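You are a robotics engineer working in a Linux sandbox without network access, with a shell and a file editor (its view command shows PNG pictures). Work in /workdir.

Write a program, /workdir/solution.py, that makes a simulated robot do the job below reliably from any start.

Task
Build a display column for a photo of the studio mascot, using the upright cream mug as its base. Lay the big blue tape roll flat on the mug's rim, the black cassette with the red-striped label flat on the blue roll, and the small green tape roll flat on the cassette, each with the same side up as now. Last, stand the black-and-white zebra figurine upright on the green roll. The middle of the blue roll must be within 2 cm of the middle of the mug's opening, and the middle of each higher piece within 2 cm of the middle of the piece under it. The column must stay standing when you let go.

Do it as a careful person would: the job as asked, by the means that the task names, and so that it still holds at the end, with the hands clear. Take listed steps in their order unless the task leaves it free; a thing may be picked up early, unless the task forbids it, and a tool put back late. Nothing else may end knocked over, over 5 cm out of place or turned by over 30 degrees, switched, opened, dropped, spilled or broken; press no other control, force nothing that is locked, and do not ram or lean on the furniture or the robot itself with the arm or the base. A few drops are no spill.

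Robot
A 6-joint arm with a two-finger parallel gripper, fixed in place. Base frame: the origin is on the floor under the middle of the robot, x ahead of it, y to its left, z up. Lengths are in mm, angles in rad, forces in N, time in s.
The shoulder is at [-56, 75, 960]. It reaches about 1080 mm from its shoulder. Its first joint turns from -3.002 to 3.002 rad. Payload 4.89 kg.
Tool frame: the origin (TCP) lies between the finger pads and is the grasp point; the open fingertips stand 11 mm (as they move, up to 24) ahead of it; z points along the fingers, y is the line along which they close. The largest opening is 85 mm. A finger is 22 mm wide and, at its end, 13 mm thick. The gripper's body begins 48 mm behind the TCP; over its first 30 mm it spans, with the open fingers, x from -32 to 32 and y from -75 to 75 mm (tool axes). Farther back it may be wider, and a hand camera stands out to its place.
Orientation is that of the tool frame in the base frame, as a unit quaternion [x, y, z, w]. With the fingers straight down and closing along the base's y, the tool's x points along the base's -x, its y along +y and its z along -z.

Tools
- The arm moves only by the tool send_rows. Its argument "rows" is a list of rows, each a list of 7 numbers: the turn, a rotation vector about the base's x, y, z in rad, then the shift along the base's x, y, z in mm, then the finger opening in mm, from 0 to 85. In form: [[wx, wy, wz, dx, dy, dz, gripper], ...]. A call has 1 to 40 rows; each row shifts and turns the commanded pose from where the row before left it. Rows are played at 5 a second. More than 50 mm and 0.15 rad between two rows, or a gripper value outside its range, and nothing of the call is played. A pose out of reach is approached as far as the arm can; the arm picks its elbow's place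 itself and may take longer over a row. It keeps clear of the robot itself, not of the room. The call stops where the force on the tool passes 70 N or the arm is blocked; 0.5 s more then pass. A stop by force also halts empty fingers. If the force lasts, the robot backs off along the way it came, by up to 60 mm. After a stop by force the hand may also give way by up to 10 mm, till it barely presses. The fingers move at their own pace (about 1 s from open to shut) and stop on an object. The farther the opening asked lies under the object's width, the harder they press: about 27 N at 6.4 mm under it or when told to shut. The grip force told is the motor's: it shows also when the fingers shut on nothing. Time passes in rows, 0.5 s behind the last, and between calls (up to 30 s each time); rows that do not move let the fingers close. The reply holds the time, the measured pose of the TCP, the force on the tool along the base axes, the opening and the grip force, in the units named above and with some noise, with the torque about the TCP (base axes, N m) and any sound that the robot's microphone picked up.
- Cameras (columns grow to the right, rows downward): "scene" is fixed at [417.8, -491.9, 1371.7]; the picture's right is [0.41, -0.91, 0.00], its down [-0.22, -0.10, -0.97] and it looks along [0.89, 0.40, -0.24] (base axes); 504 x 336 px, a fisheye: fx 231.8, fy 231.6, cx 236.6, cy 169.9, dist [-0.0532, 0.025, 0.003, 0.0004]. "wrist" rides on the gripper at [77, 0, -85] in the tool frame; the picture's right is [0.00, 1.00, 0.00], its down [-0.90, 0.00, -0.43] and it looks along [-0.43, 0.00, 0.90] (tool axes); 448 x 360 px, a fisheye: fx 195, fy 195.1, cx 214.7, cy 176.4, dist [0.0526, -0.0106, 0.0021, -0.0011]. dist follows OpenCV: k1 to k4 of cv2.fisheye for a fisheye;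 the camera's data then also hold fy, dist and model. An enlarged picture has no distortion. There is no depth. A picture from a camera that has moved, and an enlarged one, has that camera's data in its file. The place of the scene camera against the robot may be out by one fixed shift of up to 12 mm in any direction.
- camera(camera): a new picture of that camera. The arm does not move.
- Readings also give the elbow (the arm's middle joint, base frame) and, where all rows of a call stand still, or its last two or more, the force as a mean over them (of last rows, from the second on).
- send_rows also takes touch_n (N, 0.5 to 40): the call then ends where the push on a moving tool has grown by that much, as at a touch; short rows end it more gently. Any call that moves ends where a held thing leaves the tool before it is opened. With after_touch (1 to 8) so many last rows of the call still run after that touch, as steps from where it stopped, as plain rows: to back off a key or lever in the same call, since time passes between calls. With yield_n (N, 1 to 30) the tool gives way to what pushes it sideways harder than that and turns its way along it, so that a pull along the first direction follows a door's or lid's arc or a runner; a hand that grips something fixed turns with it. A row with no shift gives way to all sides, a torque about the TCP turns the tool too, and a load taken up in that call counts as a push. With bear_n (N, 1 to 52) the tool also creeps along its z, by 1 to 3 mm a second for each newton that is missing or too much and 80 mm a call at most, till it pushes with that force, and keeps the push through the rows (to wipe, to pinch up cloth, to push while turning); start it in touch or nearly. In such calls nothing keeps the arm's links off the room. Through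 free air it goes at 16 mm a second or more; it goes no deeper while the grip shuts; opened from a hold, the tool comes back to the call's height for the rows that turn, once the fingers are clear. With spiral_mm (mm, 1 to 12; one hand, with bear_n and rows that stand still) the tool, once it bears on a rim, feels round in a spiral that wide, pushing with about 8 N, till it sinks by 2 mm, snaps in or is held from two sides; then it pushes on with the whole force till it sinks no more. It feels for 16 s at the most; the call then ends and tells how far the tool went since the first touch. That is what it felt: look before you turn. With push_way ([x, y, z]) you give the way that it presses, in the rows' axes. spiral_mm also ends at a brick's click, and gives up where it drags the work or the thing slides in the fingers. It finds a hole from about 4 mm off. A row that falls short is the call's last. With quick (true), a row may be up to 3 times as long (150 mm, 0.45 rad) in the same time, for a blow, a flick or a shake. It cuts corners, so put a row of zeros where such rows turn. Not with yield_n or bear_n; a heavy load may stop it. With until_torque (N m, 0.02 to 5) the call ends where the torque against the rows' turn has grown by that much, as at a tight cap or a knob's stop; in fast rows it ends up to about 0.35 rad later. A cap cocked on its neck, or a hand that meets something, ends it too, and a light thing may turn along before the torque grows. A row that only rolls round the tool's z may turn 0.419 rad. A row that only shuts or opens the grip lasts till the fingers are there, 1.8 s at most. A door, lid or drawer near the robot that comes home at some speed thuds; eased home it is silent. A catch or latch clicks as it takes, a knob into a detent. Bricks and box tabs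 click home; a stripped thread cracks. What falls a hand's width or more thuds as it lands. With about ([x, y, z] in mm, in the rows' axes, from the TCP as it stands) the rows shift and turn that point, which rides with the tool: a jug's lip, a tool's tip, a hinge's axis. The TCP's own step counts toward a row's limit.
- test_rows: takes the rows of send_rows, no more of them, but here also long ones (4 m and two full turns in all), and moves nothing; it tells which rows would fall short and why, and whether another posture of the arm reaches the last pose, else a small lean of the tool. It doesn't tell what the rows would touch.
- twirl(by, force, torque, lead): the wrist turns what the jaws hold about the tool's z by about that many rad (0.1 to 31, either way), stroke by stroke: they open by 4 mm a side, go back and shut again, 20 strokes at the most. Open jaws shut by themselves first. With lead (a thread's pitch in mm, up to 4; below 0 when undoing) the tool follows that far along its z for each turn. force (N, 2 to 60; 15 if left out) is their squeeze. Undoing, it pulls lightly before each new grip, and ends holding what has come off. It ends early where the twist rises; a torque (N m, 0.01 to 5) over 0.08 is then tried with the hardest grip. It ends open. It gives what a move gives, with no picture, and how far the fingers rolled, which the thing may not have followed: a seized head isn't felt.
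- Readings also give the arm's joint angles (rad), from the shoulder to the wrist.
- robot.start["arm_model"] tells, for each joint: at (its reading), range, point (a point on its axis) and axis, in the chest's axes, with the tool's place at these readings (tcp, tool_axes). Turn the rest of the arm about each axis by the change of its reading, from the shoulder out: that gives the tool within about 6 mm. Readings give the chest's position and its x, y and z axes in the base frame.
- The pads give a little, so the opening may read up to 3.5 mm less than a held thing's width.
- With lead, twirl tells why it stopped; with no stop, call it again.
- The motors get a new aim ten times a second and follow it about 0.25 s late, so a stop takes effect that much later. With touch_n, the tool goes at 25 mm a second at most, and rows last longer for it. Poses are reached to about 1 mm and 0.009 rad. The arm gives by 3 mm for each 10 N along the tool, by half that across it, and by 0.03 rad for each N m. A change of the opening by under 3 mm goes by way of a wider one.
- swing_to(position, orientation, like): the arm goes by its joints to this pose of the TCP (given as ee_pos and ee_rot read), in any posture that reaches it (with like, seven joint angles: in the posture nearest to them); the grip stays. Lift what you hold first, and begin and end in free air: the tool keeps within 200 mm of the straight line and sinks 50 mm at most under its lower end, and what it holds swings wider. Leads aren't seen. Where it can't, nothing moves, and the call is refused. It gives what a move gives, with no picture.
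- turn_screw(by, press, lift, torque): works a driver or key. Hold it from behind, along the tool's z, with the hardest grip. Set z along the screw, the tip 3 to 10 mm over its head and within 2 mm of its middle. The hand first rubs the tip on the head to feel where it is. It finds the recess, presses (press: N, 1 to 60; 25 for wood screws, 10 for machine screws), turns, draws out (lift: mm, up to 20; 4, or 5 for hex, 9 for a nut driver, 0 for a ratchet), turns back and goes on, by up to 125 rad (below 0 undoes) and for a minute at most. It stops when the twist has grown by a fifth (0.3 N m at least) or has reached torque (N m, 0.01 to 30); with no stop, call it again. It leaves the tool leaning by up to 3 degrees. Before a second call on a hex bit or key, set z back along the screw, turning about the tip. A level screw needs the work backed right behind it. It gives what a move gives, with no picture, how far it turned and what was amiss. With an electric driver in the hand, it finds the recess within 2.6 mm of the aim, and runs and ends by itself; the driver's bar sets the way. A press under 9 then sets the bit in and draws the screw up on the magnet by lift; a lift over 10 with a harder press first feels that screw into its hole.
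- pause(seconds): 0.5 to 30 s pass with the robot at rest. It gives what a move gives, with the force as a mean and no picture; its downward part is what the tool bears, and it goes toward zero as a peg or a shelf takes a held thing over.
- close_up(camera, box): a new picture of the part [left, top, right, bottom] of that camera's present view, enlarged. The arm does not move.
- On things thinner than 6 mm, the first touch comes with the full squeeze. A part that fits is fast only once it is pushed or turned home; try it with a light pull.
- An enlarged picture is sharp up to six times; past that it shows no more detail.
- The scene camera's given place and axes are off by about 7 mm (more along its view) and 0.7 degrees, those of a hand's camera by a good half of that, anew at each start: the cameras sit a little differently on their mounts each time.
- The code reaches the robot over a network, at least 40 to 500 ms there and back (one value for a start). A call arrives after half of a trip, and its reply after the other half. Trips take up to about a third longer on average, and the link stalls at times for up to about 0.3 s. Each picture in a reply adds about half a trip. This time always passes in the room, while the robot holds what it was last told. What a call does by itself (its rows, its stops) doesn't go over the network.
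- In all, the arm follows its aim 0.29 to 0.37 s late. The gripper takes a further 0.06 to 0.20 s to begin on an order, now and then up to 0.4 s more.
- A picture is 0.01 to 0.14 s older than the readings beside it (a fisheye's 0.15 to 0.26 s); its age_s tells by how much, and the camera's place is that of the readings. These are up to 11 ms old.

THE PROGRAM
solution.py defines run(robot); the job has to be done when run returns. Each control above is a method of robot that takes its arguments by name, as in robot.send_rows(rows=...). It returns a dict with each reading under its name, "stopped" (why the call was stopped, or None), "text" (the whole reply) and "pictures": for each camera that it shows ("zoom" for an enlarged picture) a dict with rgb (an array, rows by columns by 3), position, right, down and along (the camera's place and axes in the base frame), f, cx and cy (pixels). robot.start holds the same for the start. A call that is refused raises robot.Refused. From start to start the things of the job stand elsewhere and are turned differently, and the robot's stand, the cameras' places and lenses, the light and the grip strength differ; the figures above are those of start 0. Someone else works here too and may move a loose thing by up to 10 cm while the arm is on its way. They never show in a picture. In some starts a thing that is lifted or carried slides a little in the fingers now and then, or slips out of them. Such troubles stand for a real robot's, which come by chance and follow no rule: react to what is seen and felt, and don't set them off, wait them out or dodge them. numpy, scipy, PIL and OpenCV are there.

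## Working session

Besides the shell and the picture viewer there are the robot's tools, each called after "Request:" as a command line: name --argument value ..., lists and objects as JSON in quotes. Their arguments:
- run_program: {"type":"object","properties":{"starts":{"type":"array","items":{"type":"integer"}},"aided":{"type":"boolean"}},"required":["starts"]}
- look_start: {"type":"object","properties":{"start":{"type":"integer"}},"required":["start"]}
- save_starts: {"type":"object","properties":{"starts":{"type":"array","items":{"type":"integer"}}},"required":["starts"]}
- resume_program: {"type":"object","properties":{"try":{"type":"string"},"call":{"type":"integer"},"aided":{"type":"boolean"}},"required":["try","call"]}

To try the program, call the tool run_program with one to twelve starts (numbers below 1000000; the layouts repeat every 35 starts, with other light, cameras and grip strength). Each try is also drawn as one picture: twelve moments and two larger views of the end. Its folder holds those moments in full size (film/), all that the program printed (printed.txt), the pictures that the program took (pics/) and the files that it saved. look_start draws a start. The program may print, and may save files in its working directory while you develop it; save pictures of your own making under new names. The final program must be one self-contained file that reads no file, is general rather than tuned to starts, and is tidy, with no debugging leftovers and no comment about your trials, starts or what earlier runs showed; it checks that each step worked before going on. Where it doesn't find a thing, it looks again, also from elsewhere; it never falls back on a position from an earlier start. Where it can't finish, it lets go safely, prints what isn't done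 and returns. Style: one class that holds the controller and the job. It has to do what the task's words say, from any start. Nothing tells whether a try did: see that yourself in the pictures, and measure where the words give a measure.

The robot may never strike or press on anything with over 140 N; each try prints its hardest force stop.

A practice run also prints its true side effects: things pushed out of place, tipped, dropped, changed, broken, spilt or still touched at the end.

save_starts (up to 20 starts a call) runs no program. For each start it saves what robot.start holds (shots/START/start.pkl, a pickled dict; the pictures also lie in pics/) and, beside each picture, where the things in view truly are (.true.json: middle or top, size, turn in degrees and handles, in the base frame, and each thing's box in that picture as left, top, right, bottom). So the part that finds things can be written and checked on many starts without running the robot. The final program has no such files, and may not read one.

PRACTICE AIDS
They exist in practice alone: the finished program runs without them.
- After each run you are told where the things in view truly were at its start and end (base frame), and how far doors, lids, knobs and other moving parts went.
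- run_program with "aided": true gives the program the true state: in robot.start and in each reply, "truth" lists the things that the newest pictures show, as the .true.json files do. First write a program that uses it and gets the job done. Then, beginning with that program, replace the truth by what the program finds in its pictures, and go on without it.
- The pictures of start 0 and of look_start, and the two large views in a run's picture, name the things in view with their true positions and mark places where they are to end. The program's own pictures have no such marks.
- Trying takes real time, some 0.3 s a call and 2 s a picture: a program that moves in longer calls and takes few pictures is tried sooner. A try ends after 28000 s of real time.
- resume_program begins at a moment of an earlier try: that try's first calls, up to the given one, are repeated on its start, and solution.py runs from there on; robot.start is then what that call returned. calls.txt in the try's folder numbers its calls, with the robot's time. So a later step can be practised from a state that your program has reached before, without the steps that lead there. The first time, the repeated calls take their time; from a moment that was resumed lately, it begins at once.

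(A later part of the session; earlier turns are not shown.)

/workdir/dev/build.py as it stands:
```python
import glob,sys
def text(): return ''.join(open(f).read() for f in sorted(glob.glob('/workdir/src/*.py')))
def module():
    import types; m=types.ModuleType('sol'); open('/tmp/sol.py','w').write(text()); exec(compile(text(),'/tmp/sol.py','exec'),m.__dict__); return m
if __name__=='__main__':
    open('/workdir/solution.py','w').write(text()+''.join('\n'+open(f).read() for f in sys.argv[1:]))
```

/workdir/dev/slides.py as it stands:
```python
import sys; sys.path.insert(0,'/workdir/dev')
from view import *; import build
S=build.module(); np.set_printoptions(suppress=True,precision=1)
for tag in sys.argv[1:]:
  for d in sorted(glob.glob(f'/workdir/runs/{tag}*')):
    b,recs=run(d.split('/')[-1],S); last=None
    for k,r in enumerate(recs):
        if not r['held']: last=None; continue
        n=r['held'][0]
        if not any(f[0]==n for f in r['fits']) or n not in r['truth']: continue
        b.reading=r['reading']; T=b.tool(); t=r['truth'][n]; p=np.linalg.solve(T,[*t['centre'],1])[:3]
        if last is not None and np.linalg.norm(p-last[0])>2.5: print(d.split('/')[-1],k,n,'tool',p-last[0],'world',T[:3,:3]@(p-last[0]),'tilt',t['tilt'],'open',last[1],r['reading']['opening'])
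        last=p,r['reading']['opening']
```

Request:
resume_program --try "060_start416" --call 159 --aided true

```text
start 416: the program ran to its end; ended at 344 s after 21 calls; force stops 0; side effects: zebra is still touched; picture: runs/063_start416/film.png
truly, at the start (base frame, mm): masking tape middle [651.0, -105.0, 812.0], turned 45.0 degrees; mug middle [589.0, -219.0, 847.0], turned -50.0 degrees; cassette middle [745.0, 64.0, 804.0], turned -135.0 degrees; insulating tape middle [911.0, -82.0, 809.0], turned -15.0 degrees; zebra figurine middle [367.0, -742.0, 1056.0], turned -157.0 degrees
truly, at the end (base frame, mm): masking tape middle [577.0, -205.0, 907.0], turned 24.0 degrees; mug middle [589.0, -219.0, 847.0], turned -49.0 degrees; cassette middle [578.0, -204.0, 924.0], turned -130.0 degrees; insulating tape middle [577.0, -204.0, 938.0], turned -58.0 degrees; zebra figurine middle [372.0, -752.0, 1092.0], turned -149.0 degrees; direct box middle [380.0, -719.0, 992.0], turned -140.0 degrees; white drive cord middle [535.0, -745.0, 1022.0]; preamp low cut knob middle [391.0, -726.0, 893.0], turned to 40.0 degrees (shut 0.0, open 270.0); preamp trim knob middle [302.0, -814.0, 893.0], turned to 135.0 degrees (shut 0.0, open 270.0); slim hard drive middle [516.0, -655.0, 980.0], turned -135.0 degrees; preamp gain knob middle [263.0, -853.0, 893.0], turned to 30.0 degrees (shut 0.0, open 270.0); microphone clip middle [265.0, -956.0, 1009.0], turned -161.0 degrees; controller dim button middle [432.0, -607.0, 899.0], slid to -0.0 (shut 0.0, open 2.0); compressor input knob middle [369.0, -733.0, 838.0], turned to 70.0 degrees (shut 0.0, open 270.0); compressor threshold knob middle [334.0, -768.0, 838.0], turned to 137.0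 degrees (shut 0.0, open 270.0); compressor ratio knob middle [299.0, -804.0, 838.0], turned to 204.0 degrees (shut 0.0, open 270.0)
truly, parts that move: preamp low cut knob turns from 0 (shut) to 270 (open) degrees: 40 at the start, 40 to 40 on the way, 40 at the end; preamp trim knob turns from 0 (shut) to 270 (open) degrees: 135 at the start, 135 to 135 on the way, 135 at the end; preamp gain knob turns from 0 (shut) to 270 (open) degrees: 30 at the start, 30 to 30 on the way, 30 at the end; controller dim button slides from 0 (shut) to 2 (open) mm: -0 at the start, -0 to -0 on the way, -0 at the end; compressor input knob turns from 0 (shut) to 270 (open) degrees: 70 at the start, 70 to 70 on the way, 70 at the end; compressor threshold knob turns from 0 (shut) to 270 (open) degrees: 137 at the start, 137 to 137 on the way, 137 at the end; compressor ratio knob turns from 0 (shut) to 270 (open) degrees: 204 at the start, 204 to 204 on the way, 204 at the end; controller talk button slides from 0 (shut) to 2 (open) mm: -0 at the start, -0 to -0 on the way, -0 at the end
[{'centre': [372.0, -752.0, 1092.0], 'tilt': 27, 'yaw': -149.0}] 330.7 43.6 37.9
[{'centre': [372.0, -752.0, 1092.0], 'tilt': 27, 'yaw': -149.0}] 332.9 43.6 37.8
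[{'centre': [372.0, -752.0, 1092.0], 'tilt': 27, 'yaw': -149.0}] 335.1 43.6 37.7
[{'centre': [372.0, -752.0, 1092.0], 'tilt': 27, 'yaw': -149.0}] 337.3 43.6 37.4
[{'centre': [372.0, -752.0, 1092.0], 'tilt': 27, 'yaw': -149.0}] 339.5 43.6 37.6
[{'centre': [372.0, -752.0, 1092.0], 'tilt': 27, 'yaw': -149.0}] 341.7 43.6 37.9
[{'centre': [372.0, -752.0, 1092.0], 'tilt': 27, 'yaw': -149.0}] 343.9 43.6 37.1
```

```bash
cd /workdir/dev && cat > x_probe.py <<'E'
def run(robot):
    s=robot.start
    print({k:v for k,v in s.items() if k in('clock','ee_pos','ee_rot','opening','gripper_force','joint angles','wrist_force','ft_torque','stopped')},s['text'][:400])
E
python3 build.py x_probe.py; ls ../runs/060_start416/film; cat ../runs/060_start416/pics/193_zoom.json
```

```text
00_0s.png
01_31s.png
02_67s.png
03_84s.png
04_109s.png
05_142s.png
06_182s.png
07_234s.png
08_292s.png
09_346s.png
10_435s.png
11_521s.png
{"position": [266.3, -668.5, 1056.9], "right": [0.6556, 0.755, 0.0013], "down": [-0.0032, 0.0011, 1.0], "along": [0.755, -0.6556, 0.0031], "f": 393.5, "cx": 176.0, "cy": -19.5, "age_s": 0.22}
```

Request:
resume_program --try "060_start416" --call 162 --aided true

```text
start 416: the program ran to its end; ended at 348 s after 0 calls; force stops 0; side effects: zebra is still touched; picture: runs/064_start416/film.png
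truly, at the start (base frame, mm): masking tape middle [651.0, -105.0, 812.0], turned 45.0 degrees; mug middle [589.0, -219.0, 847.0], turned -50.0 degrees; cassette middle [745.0, 64.0, 804.0], turned -135.0 degrees; insulating tape middle [911.0, -82.0, 809.0], turned -15.0 degrees; zebra figurine middle [367.0, -742.0, 1056.0], turned -157.0 degrees
truly, at the end (base frame, mm): masking tape middle [577.0, -205.0, 907.0], turned 24.0 degrees; mug middle [589.0, -219.0, 847.0], turned -49.0 degrees; cassette middle [578.0, -204.0, 924.0], turned -130.0 degrees; insulating tape middle [577.0, -204.0, 938.0], turned -58.0 degrees; zebra figurine middle [712.0, -75.0, 897.0], turned -149.0 degrees; interface link button middle [705.0, -250.0, 836.0], slid to -0.0 (shut 0.0, open 2.0); interface cut button middle [726.0, -272.0, 842.0], slid to -0.0 (shut 0.0, open 2.0); interface mute button middle [679.0, -275.0, 836.0], slid to -0.0 (shut 0.0, open 2.0); interface phase button middle [700.0, -297.0, 842.0], slid to -0.0 (shut 0.0, open 2.0); interface level dial middle [641.0, -331.0, 846.0], turned to 130.0 degrees (shut 0.0, open 270.0); audio interface middle [703.0, -331.0, 830.0], turned -136.0 degrees; recorder record button middle [964.0, 14.0, 875.0], slid to -0.0 (shut 0.0, open 2.0); recorder play button middle [974.0, 30.0, 875.0], slid to -0.0 (shut 0.0, open 2.0); recorder check button middle [984.0, 45.0, 875.0], slid to -0.0 (shut 0.0, open 2.0); recorder new button middle [994.0, 61.0, 875.0], slid to -0.0 (shut 0.0, open 2.0); portable recorder middle [1005.0, 32.0, 848.0], turned -123.0 degrees
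truly, parts that move: preamp low cut knob turns from 0 (shut) to 270 (open) degrees: 40 at the start, 40 to 40 on the way, 40 at the end; preamp trim knob turns from 0 (shut) to 270 (open) degrees: 135 at the start, 135 to 135 on the way, 135 at the end; preamp gain knob turns from 0 (shut) to 270 (open) degrees: 30 at the start, 30 to 30 on the way, 30 at the end; controller dim button slides from 0 (shut) to 2 (open) mm: -0 at the start, -0 to -0 on the way, -0 at the end; compressor input knob turns from 0 (shut) to 270 (open) degrees: 70 at the start, 70 to 70 on the way, 70 at the end; compressor threshold knob turns from 0 (shut) to 270 (open) degrees: 137 at the start, 137 to 137 on the way, 137 at the end; compressor ratio knob turns from 0 (shut) to 270 (open) degrees: 204 at the start, 204 to 204 on the way, 204 at the end; controller talk button slides from 0 (shut) to 2 (open) mm: -0 at the start, -0 to -0 on the way, -0 at the end
{'stopped': None, 'clock': 347.5, 'ee_pos': [688.7, -63.2, 894.5], 'ee_rot': [0.296, 0.791, -0.188, 0.502], 'wrist_force': [0.0, -0.9, -0.7], 'ft_torque': [0.02, 0.03, -0.02], 'opening': 43.6, 'gripper_force': 37.4, 'joint angles': [-0.117, 0.709, 0.0, 2.108, 3.869, 2.108, 0.284]} clock: 347.5
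ee_pos: [688.7, -63.2, 894.5]
ee_rot: [0.296, 0.791, -0.188, 0.502]
wrist_force: [0.0, -0.9, -0.7]
mean force: [-0.29, 0.32, -1.08]
ft_torque: [0.02, 0.03, -0.02]
opening: 43.6
gripper_force: 37.4
joint angles: [-0.117, 0.709, 0.0, 2.108, 3.869, 2.108, 0.284]
elbow: [334.4, -26.2, 1282.6]
joints allow a turn about the tool's z of: [2.618, -3.316]
chest position: [-0.0, -0.2, 960.0]
ch
```

```bash
cd /workdir/dev && python3 build.py && python3 slides.py 03 04 061 2>&1 | grep -a zebra | cut -c1-150; grep -a -c "" /dev/null; grep -al "zebra slipped" ../runs/*/printed.txt; ls -d ../runs/0[3-6]* | wc -l; cat drops.py | head -30
```

```text
030_start25 52 zebra tool [5.3 0.1 3.3] world [-0.3 -0.6 -6.1] tilt 1 open 43.7 42.0
032_start46 123 zebra tool [-0.   0.   7.6] world [-0.1 -0.  -7.6] tilt 1 open 34.6 32.2
033_start56 59 zebra tool [-3.   1.9  0.9] world [-1.1  2.4  2.5] tilt 6 open 43.6 39.5
035_start56 74 zebra tool [ 4.6 -0.6  4.6] world [-0.1 -2.8 -5.8] tilt 5 open 43.9 42.3
036_start10 17 zebra tool [ 6. -0.  2.] world [-0.5  0.5 -6.2] tilt 4 open 43.8 41.5
036_start49 17 zebra tool [11.9 -5.2 14.9] world [  2.   -9.8 -17.1] tilt 28 open 43.6 43.1
036_start9 21 zebra tool [ 5.3 -0.   1.5] world [-0.9  0.  -5.5] tilt 4 open 44.1 42.0
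037_start59 49 zebra tool [ 3.3 -0.3 -0.1] world [-1.3 -0.7 -3. ] tilt 2 open 44.7 42.5
037_start63 52 zebra tool [ 2.6 -0.3 -1.2] world [-1.8 -1.2 -2. ] tilt 1 open 44.3 42.8
040_start73 61 zebra tool [11.9 -3.5 16.7] world [ 10.9  -0.8 -17.7] tilt 23 open 44.5 41.3
040_start85 78 zebra tool [-3.   3.2  1. ] world [3.7 1.8 1.7] tilt 10 open 43.2 40.0
042_start97 78 zebra tool [ 4.5 -0.7  2.1] world [ 0.8 -0.  -5. ] tilt 3 open 44.3 41.4
0
../runs/035_start49/printed.txt
../runs/060_start416/printed.txt
183
import sys,glob,pickle,re,numpy as np
sys.path.insert(0,'/workdir/dev')
from view import *
np.set_printoptions(suppress=True,precision=0)
for tag in sys.argv[1:]:
  for d in sorted(glob.glob(f'/workdir/runs/{tag}*')):
    L=open(d+'/trace.txt').read().split('\n')
    ev=[(int(l.split()[0]),l) for l in L if 'left the tool' in l or 'FORCED' in l]
    if not ev: continue
    st,recs=pickle.load(open(d+'/log.pkl','rb'))[:2]
    D=np.linalg.inv(truedesk(int(d.split('start')[1]))); last=-9
    for n,l in ev:
        if n-last<4: continue
        last=n; b=[r for r in recs if r['call']<=n]
        if not b or not b[-1]['held']: continue
        name=b[-1]['held'][0]; k0=len(b); aft=[]
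        for r in recs[k0:]:
            if r['held']: break
            aft.append(r)
        if not aft: print(d.split('/')[-1],name,'still held'); continue
        t=aft[min(2,len(aft)-1)]['truth'][name]; mug=(D@truepose(aft[0]['truth']['mug']))[:2,3]
        p=np.array([float(x) for x in re.search(r'\[([-\d., ]+)\]',l).group(1).replace(',',' ').split()])
        if 'FORCED' not in l: p=(D@[*p,1])[:3]
        acts=[w for x in L if x and x.split()[0].isdigit() and n<=int(x.split()[0])<=aft[-1]['call'] for w in x.split()[2:3] if w in('survey','rummage','pull_out','pick','examine')]
        print(d.split('/')[-1],'#%d'%k0,'F' if 'FORCED' in l else 'real',name,'tcp',p,'->',(D@[*t['centre'],1])[:3],'tilt',t['tilt'],'mug',mug,'%ds'%(aft[-1]['reading']['clock']-b[-1]['reading']['clock']),*acts)
```

```bash
cd /workdir/dev && python3 build.py && cmp ../solution.py /tmp/final_057.py && echo same
```

```text
same
```

Request:
run_program --starts '[421,422,423,424,425,426,427,428,429,430,431,432]' --aided false

```text
start 421: the program ran to its end; ended at 343 s after 143 calls; force stops 0; side effects: none; picture: runs/065_start421/film.png
truly, at the start (base frame, mm): masking tape middle [502.0, -306.0, 812.0], turned -83.0 degrees; mug middle [459.0, -498.0, 847.0], turned 73.0 degrees; cassette middle [451.0, -137.0, 804.0], turned -90.0 degrees; insulating tape middle [742.0, -245.0, 809.0], turned 17.0 degrees; jack adapter middle [692.0, -67.0, 1000.0], turned -58.0 degrees; jack adapter middle [705.0, -87.0, 1000.0], turned -65.0 degrees; recorder power button middle [606.0, -36.0, 875.0], slid to -0.0 (shut 0.0, open 2.0); recorder new button middle [610.0, -54.0, 875.0], slid to -0.0 (shut 0.0, open 2.0); jack adapter middle [714.0, -100.0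, 1000.0], turned -60.0 degrees; recorder check button middle [614.0, -72.0, 875.0], slid to -0.0 (shut 0.0, open 2.0); recorder play button middle [618.0, -90.0, 875.0], slid to -0.0 (shut 0.0, open 2.0); portable recorder middle [638.0, -67.0, 848.0], turned -78.0 degrees; recorder record button middle [621.0, -108.0, 875.0], slid to -0.0 (shut 0.0, open 2.0); concrete block middle [843.0, -131.0, 1018.0], turned -62.0 degrees; pocket tuner middle [761.0, -174.0, 1013.0], turned -59.0 degrees; floor lamp switch middle [635.0, 580.0, 991.0], turned to 24.0 degrees (shut 0.0, open 24.0)
truly, at the end (base frame, mm): masking tape middle [453.0, -515.0, 907.0], turned -118.0 degrees; mug middle [459.0, -498.0, 847.0], turned 73.0 degrees; cassette middle [451.0, -515.0, 924.0], turned -170.0 degrees; insulating tape middle [451.0, -515.0, 938.0], turned -26.0 degrees; zebra figurine middle [733.0, -1065.0, 1056.0], turned -112.0 degrees; jack adapter middle [692.0, -67.0, 1000.0], turned -58.0 degrees; jack adapter middle [705.0, -87.0, 1000.0], turned -65.0 degrees; jack adapter middle [714.0, -100.0, 1000.0], turned -60.0 degrees; passive speaker middle [854.0, -121.0, 1411.0], turned -64.0 degrees
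truly, parts that move: recorder power button slides from 0 (shut) to 2 (open) mm: -0 at the start, -0 to -0 on the way, -0 at the end; recorder new button slides from 0 (shut) to 2 (open) mm: -0 at the start, -0 to -0 on the way, -0 at the end; recorder check button slides from 0 (shut) to 2 (open) mm: -0 at the start, -0 to -0 on the way, -0 at the end; recorder play button slides from 0 (shut) to 2 (open) mm: -0 at the start, -0 to -0 on the way, -0 at the end; recorder record button slides from 0 (shut) to 2 (open) mm: -0 at the start, -0 to -0 on the way, -0 at the end; floor lamp switch turns from 0 (shut) to 24 (open) degrees: 24 at the start, 24 to 24 on the way, 24 at the end; piano c 2 key turns from 0 (shut) to 3 (open) degrees: -0 at the start, -0 to -0 on the way, -0 at the end; piano d 2 key turns from 0 (shut) to 3 (open) degrees: -0 at the start, -0 to -0 on the way, -0 at the end
Stopped: the zebra is out of the arm's reach, 1264 mm from the shoulder.
Not done: zebra not on the column.

start 422: the program ran to its end; ended at 355 s after 153 calls; force stops 0; side effects: none; picture: runs/065_start422/film.png
truly, at the start (base frame, mm): masking tape middle [615.0, -63.0, 812.0], turned 4.0 degrees; mug middle [548.0, -355.0, 847.0], turned 145.0 degrees; cassette middle [500.0, 0.0, 804.0], turned -90.0 degrees; insulating tape middle [803.0, -165.0, 809.0], turned -169.0 degrees; zebra figurine middle [784.0, -915.0, 1056.0], turned -112.0 degrees; ctrl key middle [540.0, -489.0, 807.0], slid to -0.0 (shut 0.0, open 2.0); piano g 2 key middle [492.0, -342.0, 730.0], turned to -0.0 degrees (shut 0.0, open 3.0); piano f 2 key middle [491.0, -319.0, 730.0], turned to -0.0 degrees (shut 0.0, open 3.0); piano a 2 key middle [492.0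, -367.0, 730.0], turned to -0.0 degrees (shut 0.0, open 3.0); piano e 2 key middle [492.0, -296.0, 730.0], turned to -0.0 degrees (shut 0.0, open 3.0); piano b 2 key middle [491.0, -390.0, 730.0], turned to -0.0 degrees (shut 0.0, open 3.0); piano d 2 key middle [493.0, -272.0, 731.0], turned to -0.0 degrees (shut 0.0, open 3.0); piano c 3 key middle [492.0, -413.0, 730.0], turned to -0.0 degrees (shut 0.0, open 3.0); fn key middle [539.0, -513.0, 807.0], slid to -0.0 (shut 0.0, open 2.0); piano c 2 key middle [492.0, -248.0, 730.0], turned to -0.0 degrees (shut 0.0, open 3.0); piano d 3 key middle [493.0, -437.0, 731.0], turned to -0.0 degrees (shut 0.0, open 3.0)
truly, at the end (base frame, mm): masking tape middle [564.0, -365.0, 907.0], turned -19.0 degrees; mug middle [548.0, -355.0, 847.0], turned 145.0 degrees; cassette middle [564.0, -365.0, 924.0], turned -160.0 degrees; insulating tape middle [563.0, -364.0, 938.0], turned 153.0 degrees; zebra figurine middle [784.0, -915.0, 1056.0], turned -112.0 degrees; jack adapter middle [742.0, 83.0, 1000.0], turned -58.0 degrees; jack adapter middle [755.0, 63.0, 1000.0], turned -65.0 degrees
truly, parts that move: ctrl key slides from 0 (shut) to 2 (open) mm: -0 at the start, -0 to -0 on the way, -0 at the end; piano g 2 key turns from 0 (shut) to 3 (open) degrees: -0 at the start, -0 to -0 on the way, -0 at the end; piano f 2 key turns from 0 (shut) to 3 (open) degrees: -0 at the start, -0 to -0 on the way, -0 at the end; piano a 2 key turns from 0 (shut) to 3 (open) degrees: -0 at the start, -0 to -0 on the way, -0 at the end; piano e 2 key turns from 0 (shut) to 3 (open) degrees: -0 at the start, -0 to -0 on the way, -0 at the end; piano b 2 key turns from 0 (shut) to 3 (open) degrees: -0 at the start, -0 to -0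 on the way, -0 at the end; piano d 2 key turns from 0 (shut) to 3 (open) degrees: -0 at the start, -0 to -0 on the way, -0 at the end; piano c 3 key turns from 0 (shut) to 3 (open) degrees: -0 at the start, -0 to -0 on the way, -0 at the end
Trying again: the green roll was not where it had been seen.
Stopped: the zebra is out of the arm's reach, 1173 mm from the shoulder.
Not done: zebra not on the column.

start 423: the program ran to its end; ended at 436 s after 195 calls; force stops 0; side effects: none; picture: runs/065_start423/film.png
truly, at the start (base frame, mm): masking tape middle [764.0, 1.0, 812.0], turned 41.0 degrees; mug middle [614.0, -99.0, 847.0], turned -96.0 degrees; cassette middle [875.0, 78.0, 804.0], turned -135.0 degrees; insulating tape middle [865.0, -118.0, 809.0], turned 96.0 degrees; zebra figurine middle [402.0, -706.0, 1056.0], turned -157.0 degrees; controller volume knob middle [514.0, -472.0, 877.0], turned to 100.0 degrees (shut 0.0, open 270.0); controller phones knob middle [552.0, -437.0, 875.0], turned to 0.0 degrees (shut 0.0, open 270.0); space bar middle [446.0, -313.0, 807.0], slid to -0.0 (shut 0.0, open 2.0)
truly, at the end (base frame, mm): masking tape middle [616.0, -82.0, 907.0], turned 30.0 degrees; mug middle [614.0, -99.0, 847.0], turned -96.0 degrees; cassette middle [615.0, -82.0, 924.0], turned -160.0 degrees; insulating tape middle [615.0, -82.0, 938.0], turned 78.0 degrees; zebra figurine middle [615.0, -75.0, 991.0], turned -98.0 degrees
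truly, parts that move: controller volume knob turns from 0 (shut) to 270 (open) degrees: 100 at the start, 100 to 100 on the way, 100 at the end; controller phones knob turns from 0 (shut) to 270 (open) degrees: 0 at the start, 0 to 0 on the way, 0 at the end; space bar slides from 0 (shut) to 2 (open) mm: -0 at the start, -0 to -0 on the way, -0 at the end; interface level dial turns from 0 (shut) to 270 (open) degrees: 130 at the start, 130 to 130 on the way, 130 at the end; piano c 2 key turns from 0 (shut) to 3 (open) degrees: -0 at the start, -0 to -0 on the way, -0 at the end; interface link button slides from 0 (shut) to 2 (open) mm: -0 at the start, -0 to -0 on the way, -0 at the end; interface cut button slides from 0 (shut) to 2 (open) mm: -0 at the start, -0 to -0 on the way, -0 at the end; interface 48v button slides from 0 (shut) to 2 (open) mm: -0 at the start, -0 to -0 on the way, -0 at the end
Trying again: the blue roll slipped out of the fingers.
The column stands.

start 424: the program ran to its end; ended at 326 s after 156 calls; force stops 0; side effects: none; picture: runs/065_start424/film.png
truly, at the start (base frame, mm): masking tape middle [479.0, -256.0, 812.0], turned -163.0 degrees; mug middle [319.0, -322.0, 847.0], turned 54.0 degrees; cassette middle [629.0, -119.0, 804.0], turned -135.0 degrees; insulating tape middle [738.0, -278.0, 809.0], turned 49.0 degrees; jack adapter middle [791.0, -206.0, 1000.0], turned -110.0 degrees; jack adapter middle [788.0, -222.0, 1000.0], turned -105.0 degrees; jack adapter middle [796.0, -183.0, 1000.0], turned -103.0 degrees; pocket tuner middle [769.0, -308.0, 1013.0], turned -104.0 degrees
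truly, at the end (base frame, mm): masking tape middle [309.0, -337.0, 907.0], turned 149.0 degrees; mug middle [319.0, -322.0, 847.0], turned 54.0 degrees; cassette middle [309.0, -336.0, 924.0], turned -180.0 degrees; insulating tape middle [310.0, -336.0, 938.0], turned -7.0 degrees; zebra figurine middle [317.0, -340.0, 991.0], turned 150.0 degrees
truly, parts that move: interface mute button slides from 0 (shut) to 2 (open) mm: -0 at the start, -0 to -0 on the way, -0 at the end; interface phase button slides from 0 (shut) to 2 (open) mm: -0 at the start, -0 to -0 on the way, -0 at the end; interface pad button slides from 0 (shut) to 2 (open) mm: -0 at the start, -0 to -0 on the way, -0 at the end; interface level dial turns from 0 (shut) to 270 (open) degrees: 130 at the start, 130 to 130 on the way, 130 at the end; interface input button slides from 0 (shut) to 2 (open) mm: -0 at the start, -0 to -0 on the way, -0 at the end; interface link button slides from 0 (shut) to 2 (open) mm: -0 at the start, -0 to -0 on the way, -0 at the end; interface cut button slides from 0 (shut) to 2 (open) mm: -0 at the start, -0 to -0 on the way, -0 at the end; interface 48v button slides from 0 (shut) to 2 (open) mm: -0 at the start, -0 to -0 on the way, -0 at the end
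The column stands.

start 425: the program ran to its end; ended at 355 s after 166 calls; force stops 0; side effects: none; picture: runs/065_start425/film.png
truly, at the start (base frame, mm): masking tape middle [742.0, -21.0, 812.0], turned -135.0 degrees; mug middle [833.0, -139.0, 847.0], turned 135.0 degrees; cassette middle [867.0, 120.0, 804.0], turned -135.0 degrees; insulating tape middle [929.0, -78.0, 809.0], turned 136.0 degrees; zebra figurine middle [402.0, -706.0, 1056.0], turned -157.0 degrees
truly, at the end (base frame, mm): masking tape middle [846.0, -151.0, 907.0], turned -156.0 degrees; mug middle [833.0, -139.0, 847.0], turned 135.0 degrees; cassette middle [843.0, -147.0, 924.0], turned -60.0 degrees; insulating tape middle [840.0, -145.0, 938.0], turned 60.0 degrees; zebra figurine middle [845.0, -139.0, 991.0], turned -130.0 degrees
truly, parts that move: interface level dial turns from 0 (shut) to 270 (open) degrees: 130 at the start, 130 to 130 on the way, 130 at the end; piano c 2 key turns from 0 (shut) to 3 (open) degrees: -0 at the start, -0 to -0 on the way, -0 at the end; piano d 2 key turns from 0 (shut) to 3 (open) degrees: -0 at the start, -0 to -0 on the way, -0 at the end; piano e 2 key turns from 0 (shut) to 3 (open) degrees: -0 at the start, -0 to -0 on the way, -0 at the end; interface link button slides from 0 (shut) to 2 (open) mm: -0 at the start, -0 to -0 on the way, -0 at the end; interface cut button slides from 0 (shut) to 2 (open) mm: -0 at the start, -0 to -0 on the way, -0 at the end; interface 48v button slides from 0 (shut) to 2 (open) mm: -0 at the start, -0 to -0 on the way, -0 at the end; interface mute button slides from 0 (shut) to 2 (open) mm: -0 at the start, -0 to -0 on the way, -0 at the end
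The column stands.

start 426: the program ran to its end; ended at 340 s after 163 calls; force stops 0; side effects: none; picture: runs/065_start426/film.png
truly, at the start (base frame, mm): masking tape middle [343.0, -644.0, 812.0], turned 124.0 degrees; mug middle [153.0, -735.0, 847.0], turned 31.0 degrees; cassette middle [419.0, -470.0, 804.0], turned -135.0 degrees; insulating tape middle [544.0, -655.0, 809.0], turned 136.0 degrees; piano f 2 key middle [122.0, -643.0, 730.0], turned to -0.0 degrees (shut 0.0, open 3.0); piano e 2 key middle [138.0, -628.0, 730.0], turned to -0.0 degrees (shut 0.0, open 3.0); piano g 2 key middle [106.0, -661.0, 730.0], turned to -0.0 degrees (shut 0.0, open 3.0); piano d 2 key middle [156.0, -612.0, 731.0], turned to -0.0 degrees (shut 0.0, open 3.0); piano c 2 key middle [173.0, -594.0, 730.0], turned to -0.0 degrees (shut 0.0, open 3.0); piano a 2 key middle [89.0, -678.0, 730.0], turned to -0.0 degrees (shut 0.0, open 3.0); piano b 2 key middle [71.0, -694.0, 730.0], turned to -0.0 degrees (shut 0.0, open 3.0); ctrl key middle [36.0, -798.0, 807.0], slid to -0.0 (shut 0.0, open 2.0); piano c 3 key middle [56.0, -710.0, 730.0], turned to -0.0 degrees (shut 0.0, open 3.0); fn key middle [19.0, -814.0, 807.0], slid to -0.0 (shut 0.0, open 2.0); piano d 3 key middle [40.0, -728.0, 731.0], turned to -0.0 degrees (shut 0.0, open 3.0); shift key middle [42.0, -818.0, 809.0], slid to -0.0 (shut 0.0, open 2.0)
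truly, at the end (base frame, mm): masking tape middle [137.0, -744.0, 907.0], turned 48.0 degrees; mug middle [153.0, -735.0, 847.0], turned 31.0 degrees; cassette middle [137.0, -744.0, 924.0], turned 170.0 degrees; insulating tape middle [138.0, -744.0, 938.0], turned 85.0 degrees; zebra figurine middle [-93.0, -1272.0, 1056.0], turned -157.0 degrees
truly, parts that move: piano f 2 key turns from 0 (shut) to 3 (open) degrees: -0 at the start, -0 to -0 on the way, -0 at the end; piano e 2 key turns from 0 (shut) to 3 (open) degrees: -0 at the start, -0 to -0 on the way, -0 at the end; piano g 2 key turns from 0 (shut) to 3 (open) degrees: -0 at the start, -0 to -0 on the way, -0 at the end; piano d 2 key turns from 0 (shut) to 3 (open) degrees: -0 at the start, -0 to -0 on the way, -0 at the end; piano c 2 key turns from 0 (shut) to 3 (open) degrees: -0 at the start, -0 to -0 on the way, -0 at the end; piano a 2 key turns from 0 (shut) to 3 (open) degrees: -0 at the start, -0 to -0 on the way, -0 at the end; piano b 2 key turns from 0 (shut) to 3 (open) degrees: -0 at the start, -0 to -0 on the way, -0 at the end; ctrl key slides from 0 (shut) to 2 (open) mm: -0 at the start, -0 to -0 on the way, -0 at the end
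Stopped: the zebra is out of the arm's reach, 1285 mm from the shoulder.
Not done: zebra not on the column.

start 427: the program ran to its end; ended at 314 s after 157 calls; force stops 0; side effects: none; picture: runs/065_start427/film.png
truly, at the start (base frame, mm): masking tape middle [788.0, -50.0, 812.0], turned -143.0 degrees; mug middle [654.0, -126.0, 847.0], turned 173.0 degrees; cassette middle [900.0, 39.0, 804.0], turned -135.0 degrees; insulating tape middle [836.0, -173.0, 809.0], turned -8.0 degrees; zebra figurine middle [437.0, -742.0, 1056.0], turned -157.0 degrees; menu key middle [414.0, -412.0, 807.0], slid to -0.0 (shut 0.0, open 2.0); ctrl key middle [392.0, -433.0, 807.0], slid to -0.0 (shut 0.0, open 2.0); space bar middle [482.0, -348.0, 807.0], slid to -0.0 (shut 0.0, open 2.0); shift key middle [406.0, -445.0, 809.0], slid to -0.0 (shut 0.0, open 2.0); return key middle [416.0, -461.0, 810.0], slid to -0.0 (shut 0.0, open 2.0); controller volume knob middle [549.0, -507.0, 877.0], turned to 100.0 degrees (shut 0.0, open 270.0); controller talk level knob middle [501.0, -553.0, 873.0], turned to 100.0 degrees (shut 0.0, open 270.0); controller phones knob middle [588.0, -472.0, 875.0], turned to 0.0 degrees (shut 0.0, open 270.0); computer keyboard middle [455.0, -436.0, 807.0], turned -137.0 degrees; back key middle [439.0, -489.0, 814.0], slid to -0.0 (shut 0.0, open 2.0); controller cue knob middle [473.0, -585.0, 876.0], turned to 160.0 degrees (shut 0.0, open 270.0)
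truly, at the end (base frame, mm): masking tape middle [672.0, -129.0, 907.0], turned 175.0 degrees; mug middle [654.0, -126.0, 847.0], turned 173.0 degrees; cassette middle [672.0, -131.0, 924.0], turned -160.0 degrees; insulating tape middle [671.0, -129.0, 938.0], turned -12.0 degrees; zebra figurine middle [674.0, -122.0, 991.0], turned -100.0 degrees
truly, parts that move: menu key slides from 0 (shut) to 2 (open) mm: -0 at the start, -0 to -0 on the way, -0 at the end; ctrl key slides from 0 (shut) to 2 (open) mm: -0 at the start, -0 to -0 on the way, -0 at the end; space bar slides from 0 (shut) to 2 (open) mm: -0 at the start, -0 to -0 on the way, -0 at the end; shift key slides from 0 (shut) to 2 (open) mm: -0 at the start, -0 to -0 on the way, -0 at the end; return key slides from 0 (shut) to 2 (open) mm: -0 at the start, -0 to -0 on the way, -0 at the end; controller volume knob turns from 0 (shut) to 270 (open) degrees: 100 at the start, 100 to 100 on the way, 100 at the end; controller talk level knob turns from 0 (shut) to 270 (open) degrees: 100 at the start, 100 to 100 on the way, 100 at the end; controller phones knob turns from 0 (shut) to 270 (open) degrees: 0 at the start, 0 to 0 on the way, 0 at the end
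The column stands.

start 428: the program ran to its end; ended at 365 s after 153 calls; force stops 0; side effects: none; picture: runs/065_start428/film.png
truly, at the start (base frame, mm): masking tape middle [552.0, -383.0, 812.0], turned 62.0 degrees; mug middle [427.0, -501.0, 847.0], turned 137.0 degrees; cassette middle [602.0, -520.0, 804.0], turned -135.0 degrees; insulating tape middle [816.0, -611.0, 809.0], turned -128.0 degrees; zebra figurine middle [190.0, -1130.0, 1056.0], turned -157.0 degrees; ctrl key middle [319.0, -657.0, 807.0], slid to -0.0 (shut 0.0, open 2.0); fn key middle [302.0, -673.0, 807.0], slid to -0.0 (shut 0.0, open 2.0); shift key middle [324.0, -677.0, 809.0], slid to -0.0 (shut 0.0, open 2.0); alt key middle [285.0, -689.0, 807.0], slid to -0.0 (shut 0.0, open 2.0); z key middle [302.0, -697.0, 809.0], slid to -0.0 (shut 0.0, open 2.0); caps key middle [340.0, -687.0, 810.0], slid to -0.0 (shut 0.0, open 2.0); x key middle [289.0, -710.0, 809.0], slid to -0.0 (shut 0.0, open 2.0); a key middle [322.0, -704.0, 810.0], slid to -0.0 (shut 0.0, open 2.0); tab key middle [354.0, -698.0, 812.0], slid to -0.0 (shut 0.0, open 2.0); s key middle [308.0, -717.0, 810.0], slid to -0.0 (shut 0.0, open 2.0); c key middle [275.0, -723.0, 809.0], slid to -0.0 (shut 0.0, open 2.0)
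truly, at the end (base frame, mm): masking tape middle [442.0, -512.0, 907.0], turned 30.0 degrees; mug middle [427.0, -501.0, 847.0], turned 137.0 degrees; cassette middle [441.0, -514.0, 924.0], turned -170.0 degrees; insulating tape middle [440.0, -513.0, 938.0], turned -151.0 degrees; zebra figurine middle [190.0, -1130.0, 1056.0], turned -157.0 degrees
truly, parts that move: ctrl key slides from 0 (shut) to 2 (open) mm: -0 at the start, -0 to -0 on the way, -0 at the end; fn key slides from 0 (shut) to 2 (open) mm: -0 at the start, -0 to -0 on the way, -0 at the end; shift key slides from 0 (shut) to 2 (open) mm: -0 at the start, -0 to -0 on the way, -0 at the end; alt key slides from 0 (shut) to 2 (open) mm: -0 at the start, -0 to -0 on the way, -0 at the end; z key slides from 0 (shut) to 2 (open) mm: -0 at the start, -0 to -0 on the way, -0 at the end; caps key slides from 0 (shut) to 2 (open) mm: -0 at the start, -0 to -0 on the way, -0 at the end; x key slides from 0 (shut) to 2 (open) mm: -0 at the start, -0 to -0 on the way, -0 at the end; a key slides from 0 (shut) to 2 (open) mm: -0 at the start, -0 to -0 on the way, -0 at the end
Stopped: the zebra is out of the arm's reach, 1141 mm from the shoulder.
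Not done: zebra not on the column.

start 429: the program ran to its end; ended at 350 s after 162 calls; force stops 0; side effects: none; picture: runs/065_start429/film.png
truly, at the start (base frame, mm): masking tape middle [640.0, 410.0, 812.0], turned -90.0 degrees; mug middle [642.0, 245.0, 847.0], turned -9.0 degrees; cassette middle [595.0, 534.0, 804.0], turned -90.0 degrees; insulating tape middle [882.0, 467.0, 809.0], turned 106.0 degrees; zebra figurine middle [883.0, -315.0, 1056.0], turned -112.0 degrees
truly, at the end (base frame, mm): masking tape middle [624.0, 248.0, 907.0], turned -114.0 degrees; mug middle [642.0, 245.0, 847.0], turned -9.0 degrees; cassette middle [624.0, 248.0, 924.0], turned -80.0 degrees; insulating tape middle [625.0, 247.0, 938.0], turned 77.0 degrees; zebra figurine middle [620.0, 256.0, 991.0], turned -65.0 degrees
truly, parts that move: interface level dial turns from 0 (shut) to 270 (open) degrees: 130 at the start, 130 to 130 on the way, 130 at the end; interface link button slides from 0 (shut) to 2 (open) mm: -0 at the start, -0 to -0 on the way, -0 at the end; interface cut button slides from 0 (shut) to 2 (open) mm: -0 at the start, -0 to -0 on the way, -0 at the end; interface 48v button slides from 0 (shut) to 2 (open) mm: -0 at the start, -0 to -0 on the way, -0 at the end; interface mute button slides from 0 (shut) to 2 (open) mm: -0 at the start, -0 to -0 on the way, -0 at the end; recorder record button slides from 0 (shut) to 2 (open) mm: -0 at the start, -0 to -0 on the way, -0 at the end; interface phase button slides from 0 (shut) to 2 (open) mm: -0 at the start, -0 to -0 on the way, -0 at the end; recorder play button slides from 0 (shut) to 2 (open) mm: -0 at the start, -0 to -0 on the way, -0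 at the end
The column stands.

start 430: the program ran to its end; ended at 397 s after 182 calls; force stops 0; side effects: none; picture: runs/065_start430/film.png
truly, at the start (base frame, mm): masking tape middle [730.0, -35.0, 812.0], turned 134.0 degrees; mug middle [621.0, -127.0, 847.0], turned 130.0 degrees; cassette middle [798.0, 100.0, 804.0], turned -135.0 degrees; insulating tape middle [916.0, -112.0, 809.0], turned -42.0 degrees; zebra figurine middle [402.0, -706.0, 1056.0], turned -157.0 degrees
truly, at the end (base frame, mm): masking tape middle [632.0, -141.0, 907.0], turned 127.0 degrees; mug middle [621.0, -127.0, 847.0], turned 130.0 degrees; cassette middle [632.0, -142.0, 924.0], turned -120.0 degrees; insulating tape middle [633.0, -141.0, 938.0], turned -75.0 degrees; zebra figurine middle [634.0, -133.0, 991.0], turned -110.0 degrees
truly, parts that move: interface level dial turns from 0 (shut) to 270 (open) degrees: 130 at the start, 130 to 130 on the way, 130 at the end; piano c 2 key turns from 0 (shut) to 3 (open) degrees: -0 at the start, -0 to -0 on the way, -0 at the end; piano d 2 key turns from 0 (shut) to 3 (open) degrees: -0 at the start, -0 to -0 on the way, -0 at the end; piano e 2 key turns from 0 (shut) to 3 (open) degrees: -0 at the start, -0 to -0 on the way, -0 at the end; interface link button slides from 0 (shut) to 2 (open) mm: -0 at the start, -0 to -0 on the way, -0 at the end; interface cut button slides from 0 (shut) to 2 (open) mm: -0 at the start, -0 to -0 on the way, -0 at the end; interface 48v button slides from 0 (shut) to 2 (open) mm: -0 at the start, -0 to -0 on the way, -0 at the end; recorder record button slides from 0 (shut) to 2 (open) mm: -0 at the start, -0 to -0 on the way, -0 at the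 end
Trying again: the cassette slipped out of the fingers.
Trying again: the cassette slipped out of the fingers.
The column stands.

start 431: the program ran to its end; ended at 368 s after 152 calls; force stops 0; side effects: none; picture: runs/065_start431/film.png
truly, at the start (base frame, mm): masking tape middle [696.0, 33.0, 812.0], turned 115.0 degrees; mug middle [587.0, -82.0, 847.0], turned 153.0 degrees; cassette middle [813.0, 140.0, 804.0], turned -135.0 degrees; insulating tape middle [909.0, -28.0, 809.0], turned 42.0 degrees; zebra figurine middle [367.0, -671.0, 1056.0], turned -157.0 degrees
truly, at the end (base frame, mm): masking tape middle [604.0, -90.0, 907.0], turned 109.0 degrees; mug middle [587.0, -82.0, 847.0], turned 153.0 degrees; cassette middle [604.0, -91.0, 924.0], turned -110.0 degrees; insulating tape middle [605.0, -90.0, 938.0], turned 10.0 degrees; zebra figurine middle [607.0, -84.0, 991.0], turned -100.0 degrees
truly, parts that move: interface level dial turns from 0 (shut) to 270 (open) degrees: 130 at the start, 130 to 130 on the way, 130 at the end; piano c 2 key turns from 0 (shut) to 3 (open) degrees: -0 at the start, -0 to -0 on the way, -0 at the end; piano d 2 key turns from 0 (shut) to 3 (open) degrees: -0 at the start, -0 to -0 on the way, -0 at the end; piano e 2 key turns from 0 (shut) to 3 (open) degrees: -0 at the start, -0 to -0 on the way, -0 at the end; interface link button slides from 0 (shut) to 2 (open) mm: -0 at the start, -0 to -0 on the way, -0 at the end; interface cut button slides from 0 (shut) to 2 (open) mm: -0 at the start, -0 to -0 on the way, -0 at the end; interface 48v button slides from 0 (shut) to 2 (open) mm: -0 at the start, -0 to -0 on the way, -0 at the end; recorder record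 button slides from 0 (shut) to 2 (open) mm: -0 at the start, -0 to -0 on the way, -0 at the end
The column stands.

start 432: the program ran to its end; ended at 525 s after 221 calls; force stops 0; side effects: none; picture: runs/065_start432/film.png
truly, at the start (base frame, mm): masking tape middle [553.0, -699.0, 812.0], turned 125.0 degrees; mug middle [361.0, -597.0, 847.0], turned 124.0 degrees; cassette middle [665.0, -563.0, 804.0], turned 180.0 degrees; insulating tape middle [557.0, -851.0, 809.0], turned -21.0 degrees
truly, at the end (base frame, mm): masking tape middle [372.0, -611.0, 907.0], turned 111.0 degrees; mug middle [361.0, -597.0, 847.0], turned 124.0 degrees; cassette middle [372.0, -611.0, 924.0], turned 150.0 degrees; insulating tape middle [372.0, -611.0, 938.0], turned -49.0 degrees; zebra figurine middle [379.0, -609.0, 991.0], turned -164.0 degrees
truly, parts that move: interface level dial turns from 0 (shut) to 270 (open) degrees: 130 at the start, 130 to 130 on the way, 130 at the end; piano c 2 key turns from 0 (shut) to 3 (open) degrees: -0 at the start, -0 to -0 on the way, -0 at the end; piano d 2 key turns from 0 (shut) to 3 (open) degrees: -0 at the start, -0 to -0 on the way, -0 at the end; piano e 2 key turns from 0 (shut) to 3 (open) degrees: -0 at the start, -0 to -0 on the way, -0 at the end; interface link button slides from 0 (shut) to 2 (open) mm: -0 at the start, -0 to -0 on the way, -0 at the end; interface cut button slides from 0 (shut) to 2 (open) mm: -0 at the start, -0 to -0 on the way, -0 at the end; interface 48v button slides from 0 (shut) to 2 (open) mm: -0 at the start, -0 to -0 on the way, -0 at the end; interface mute button slides from 0 (shut) to 2 (open) mm: -0 at the start, -0 to -0 on the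 way, -0 at the end
Trying again: the green roll slipped out of the fingers.
The column stands.
```

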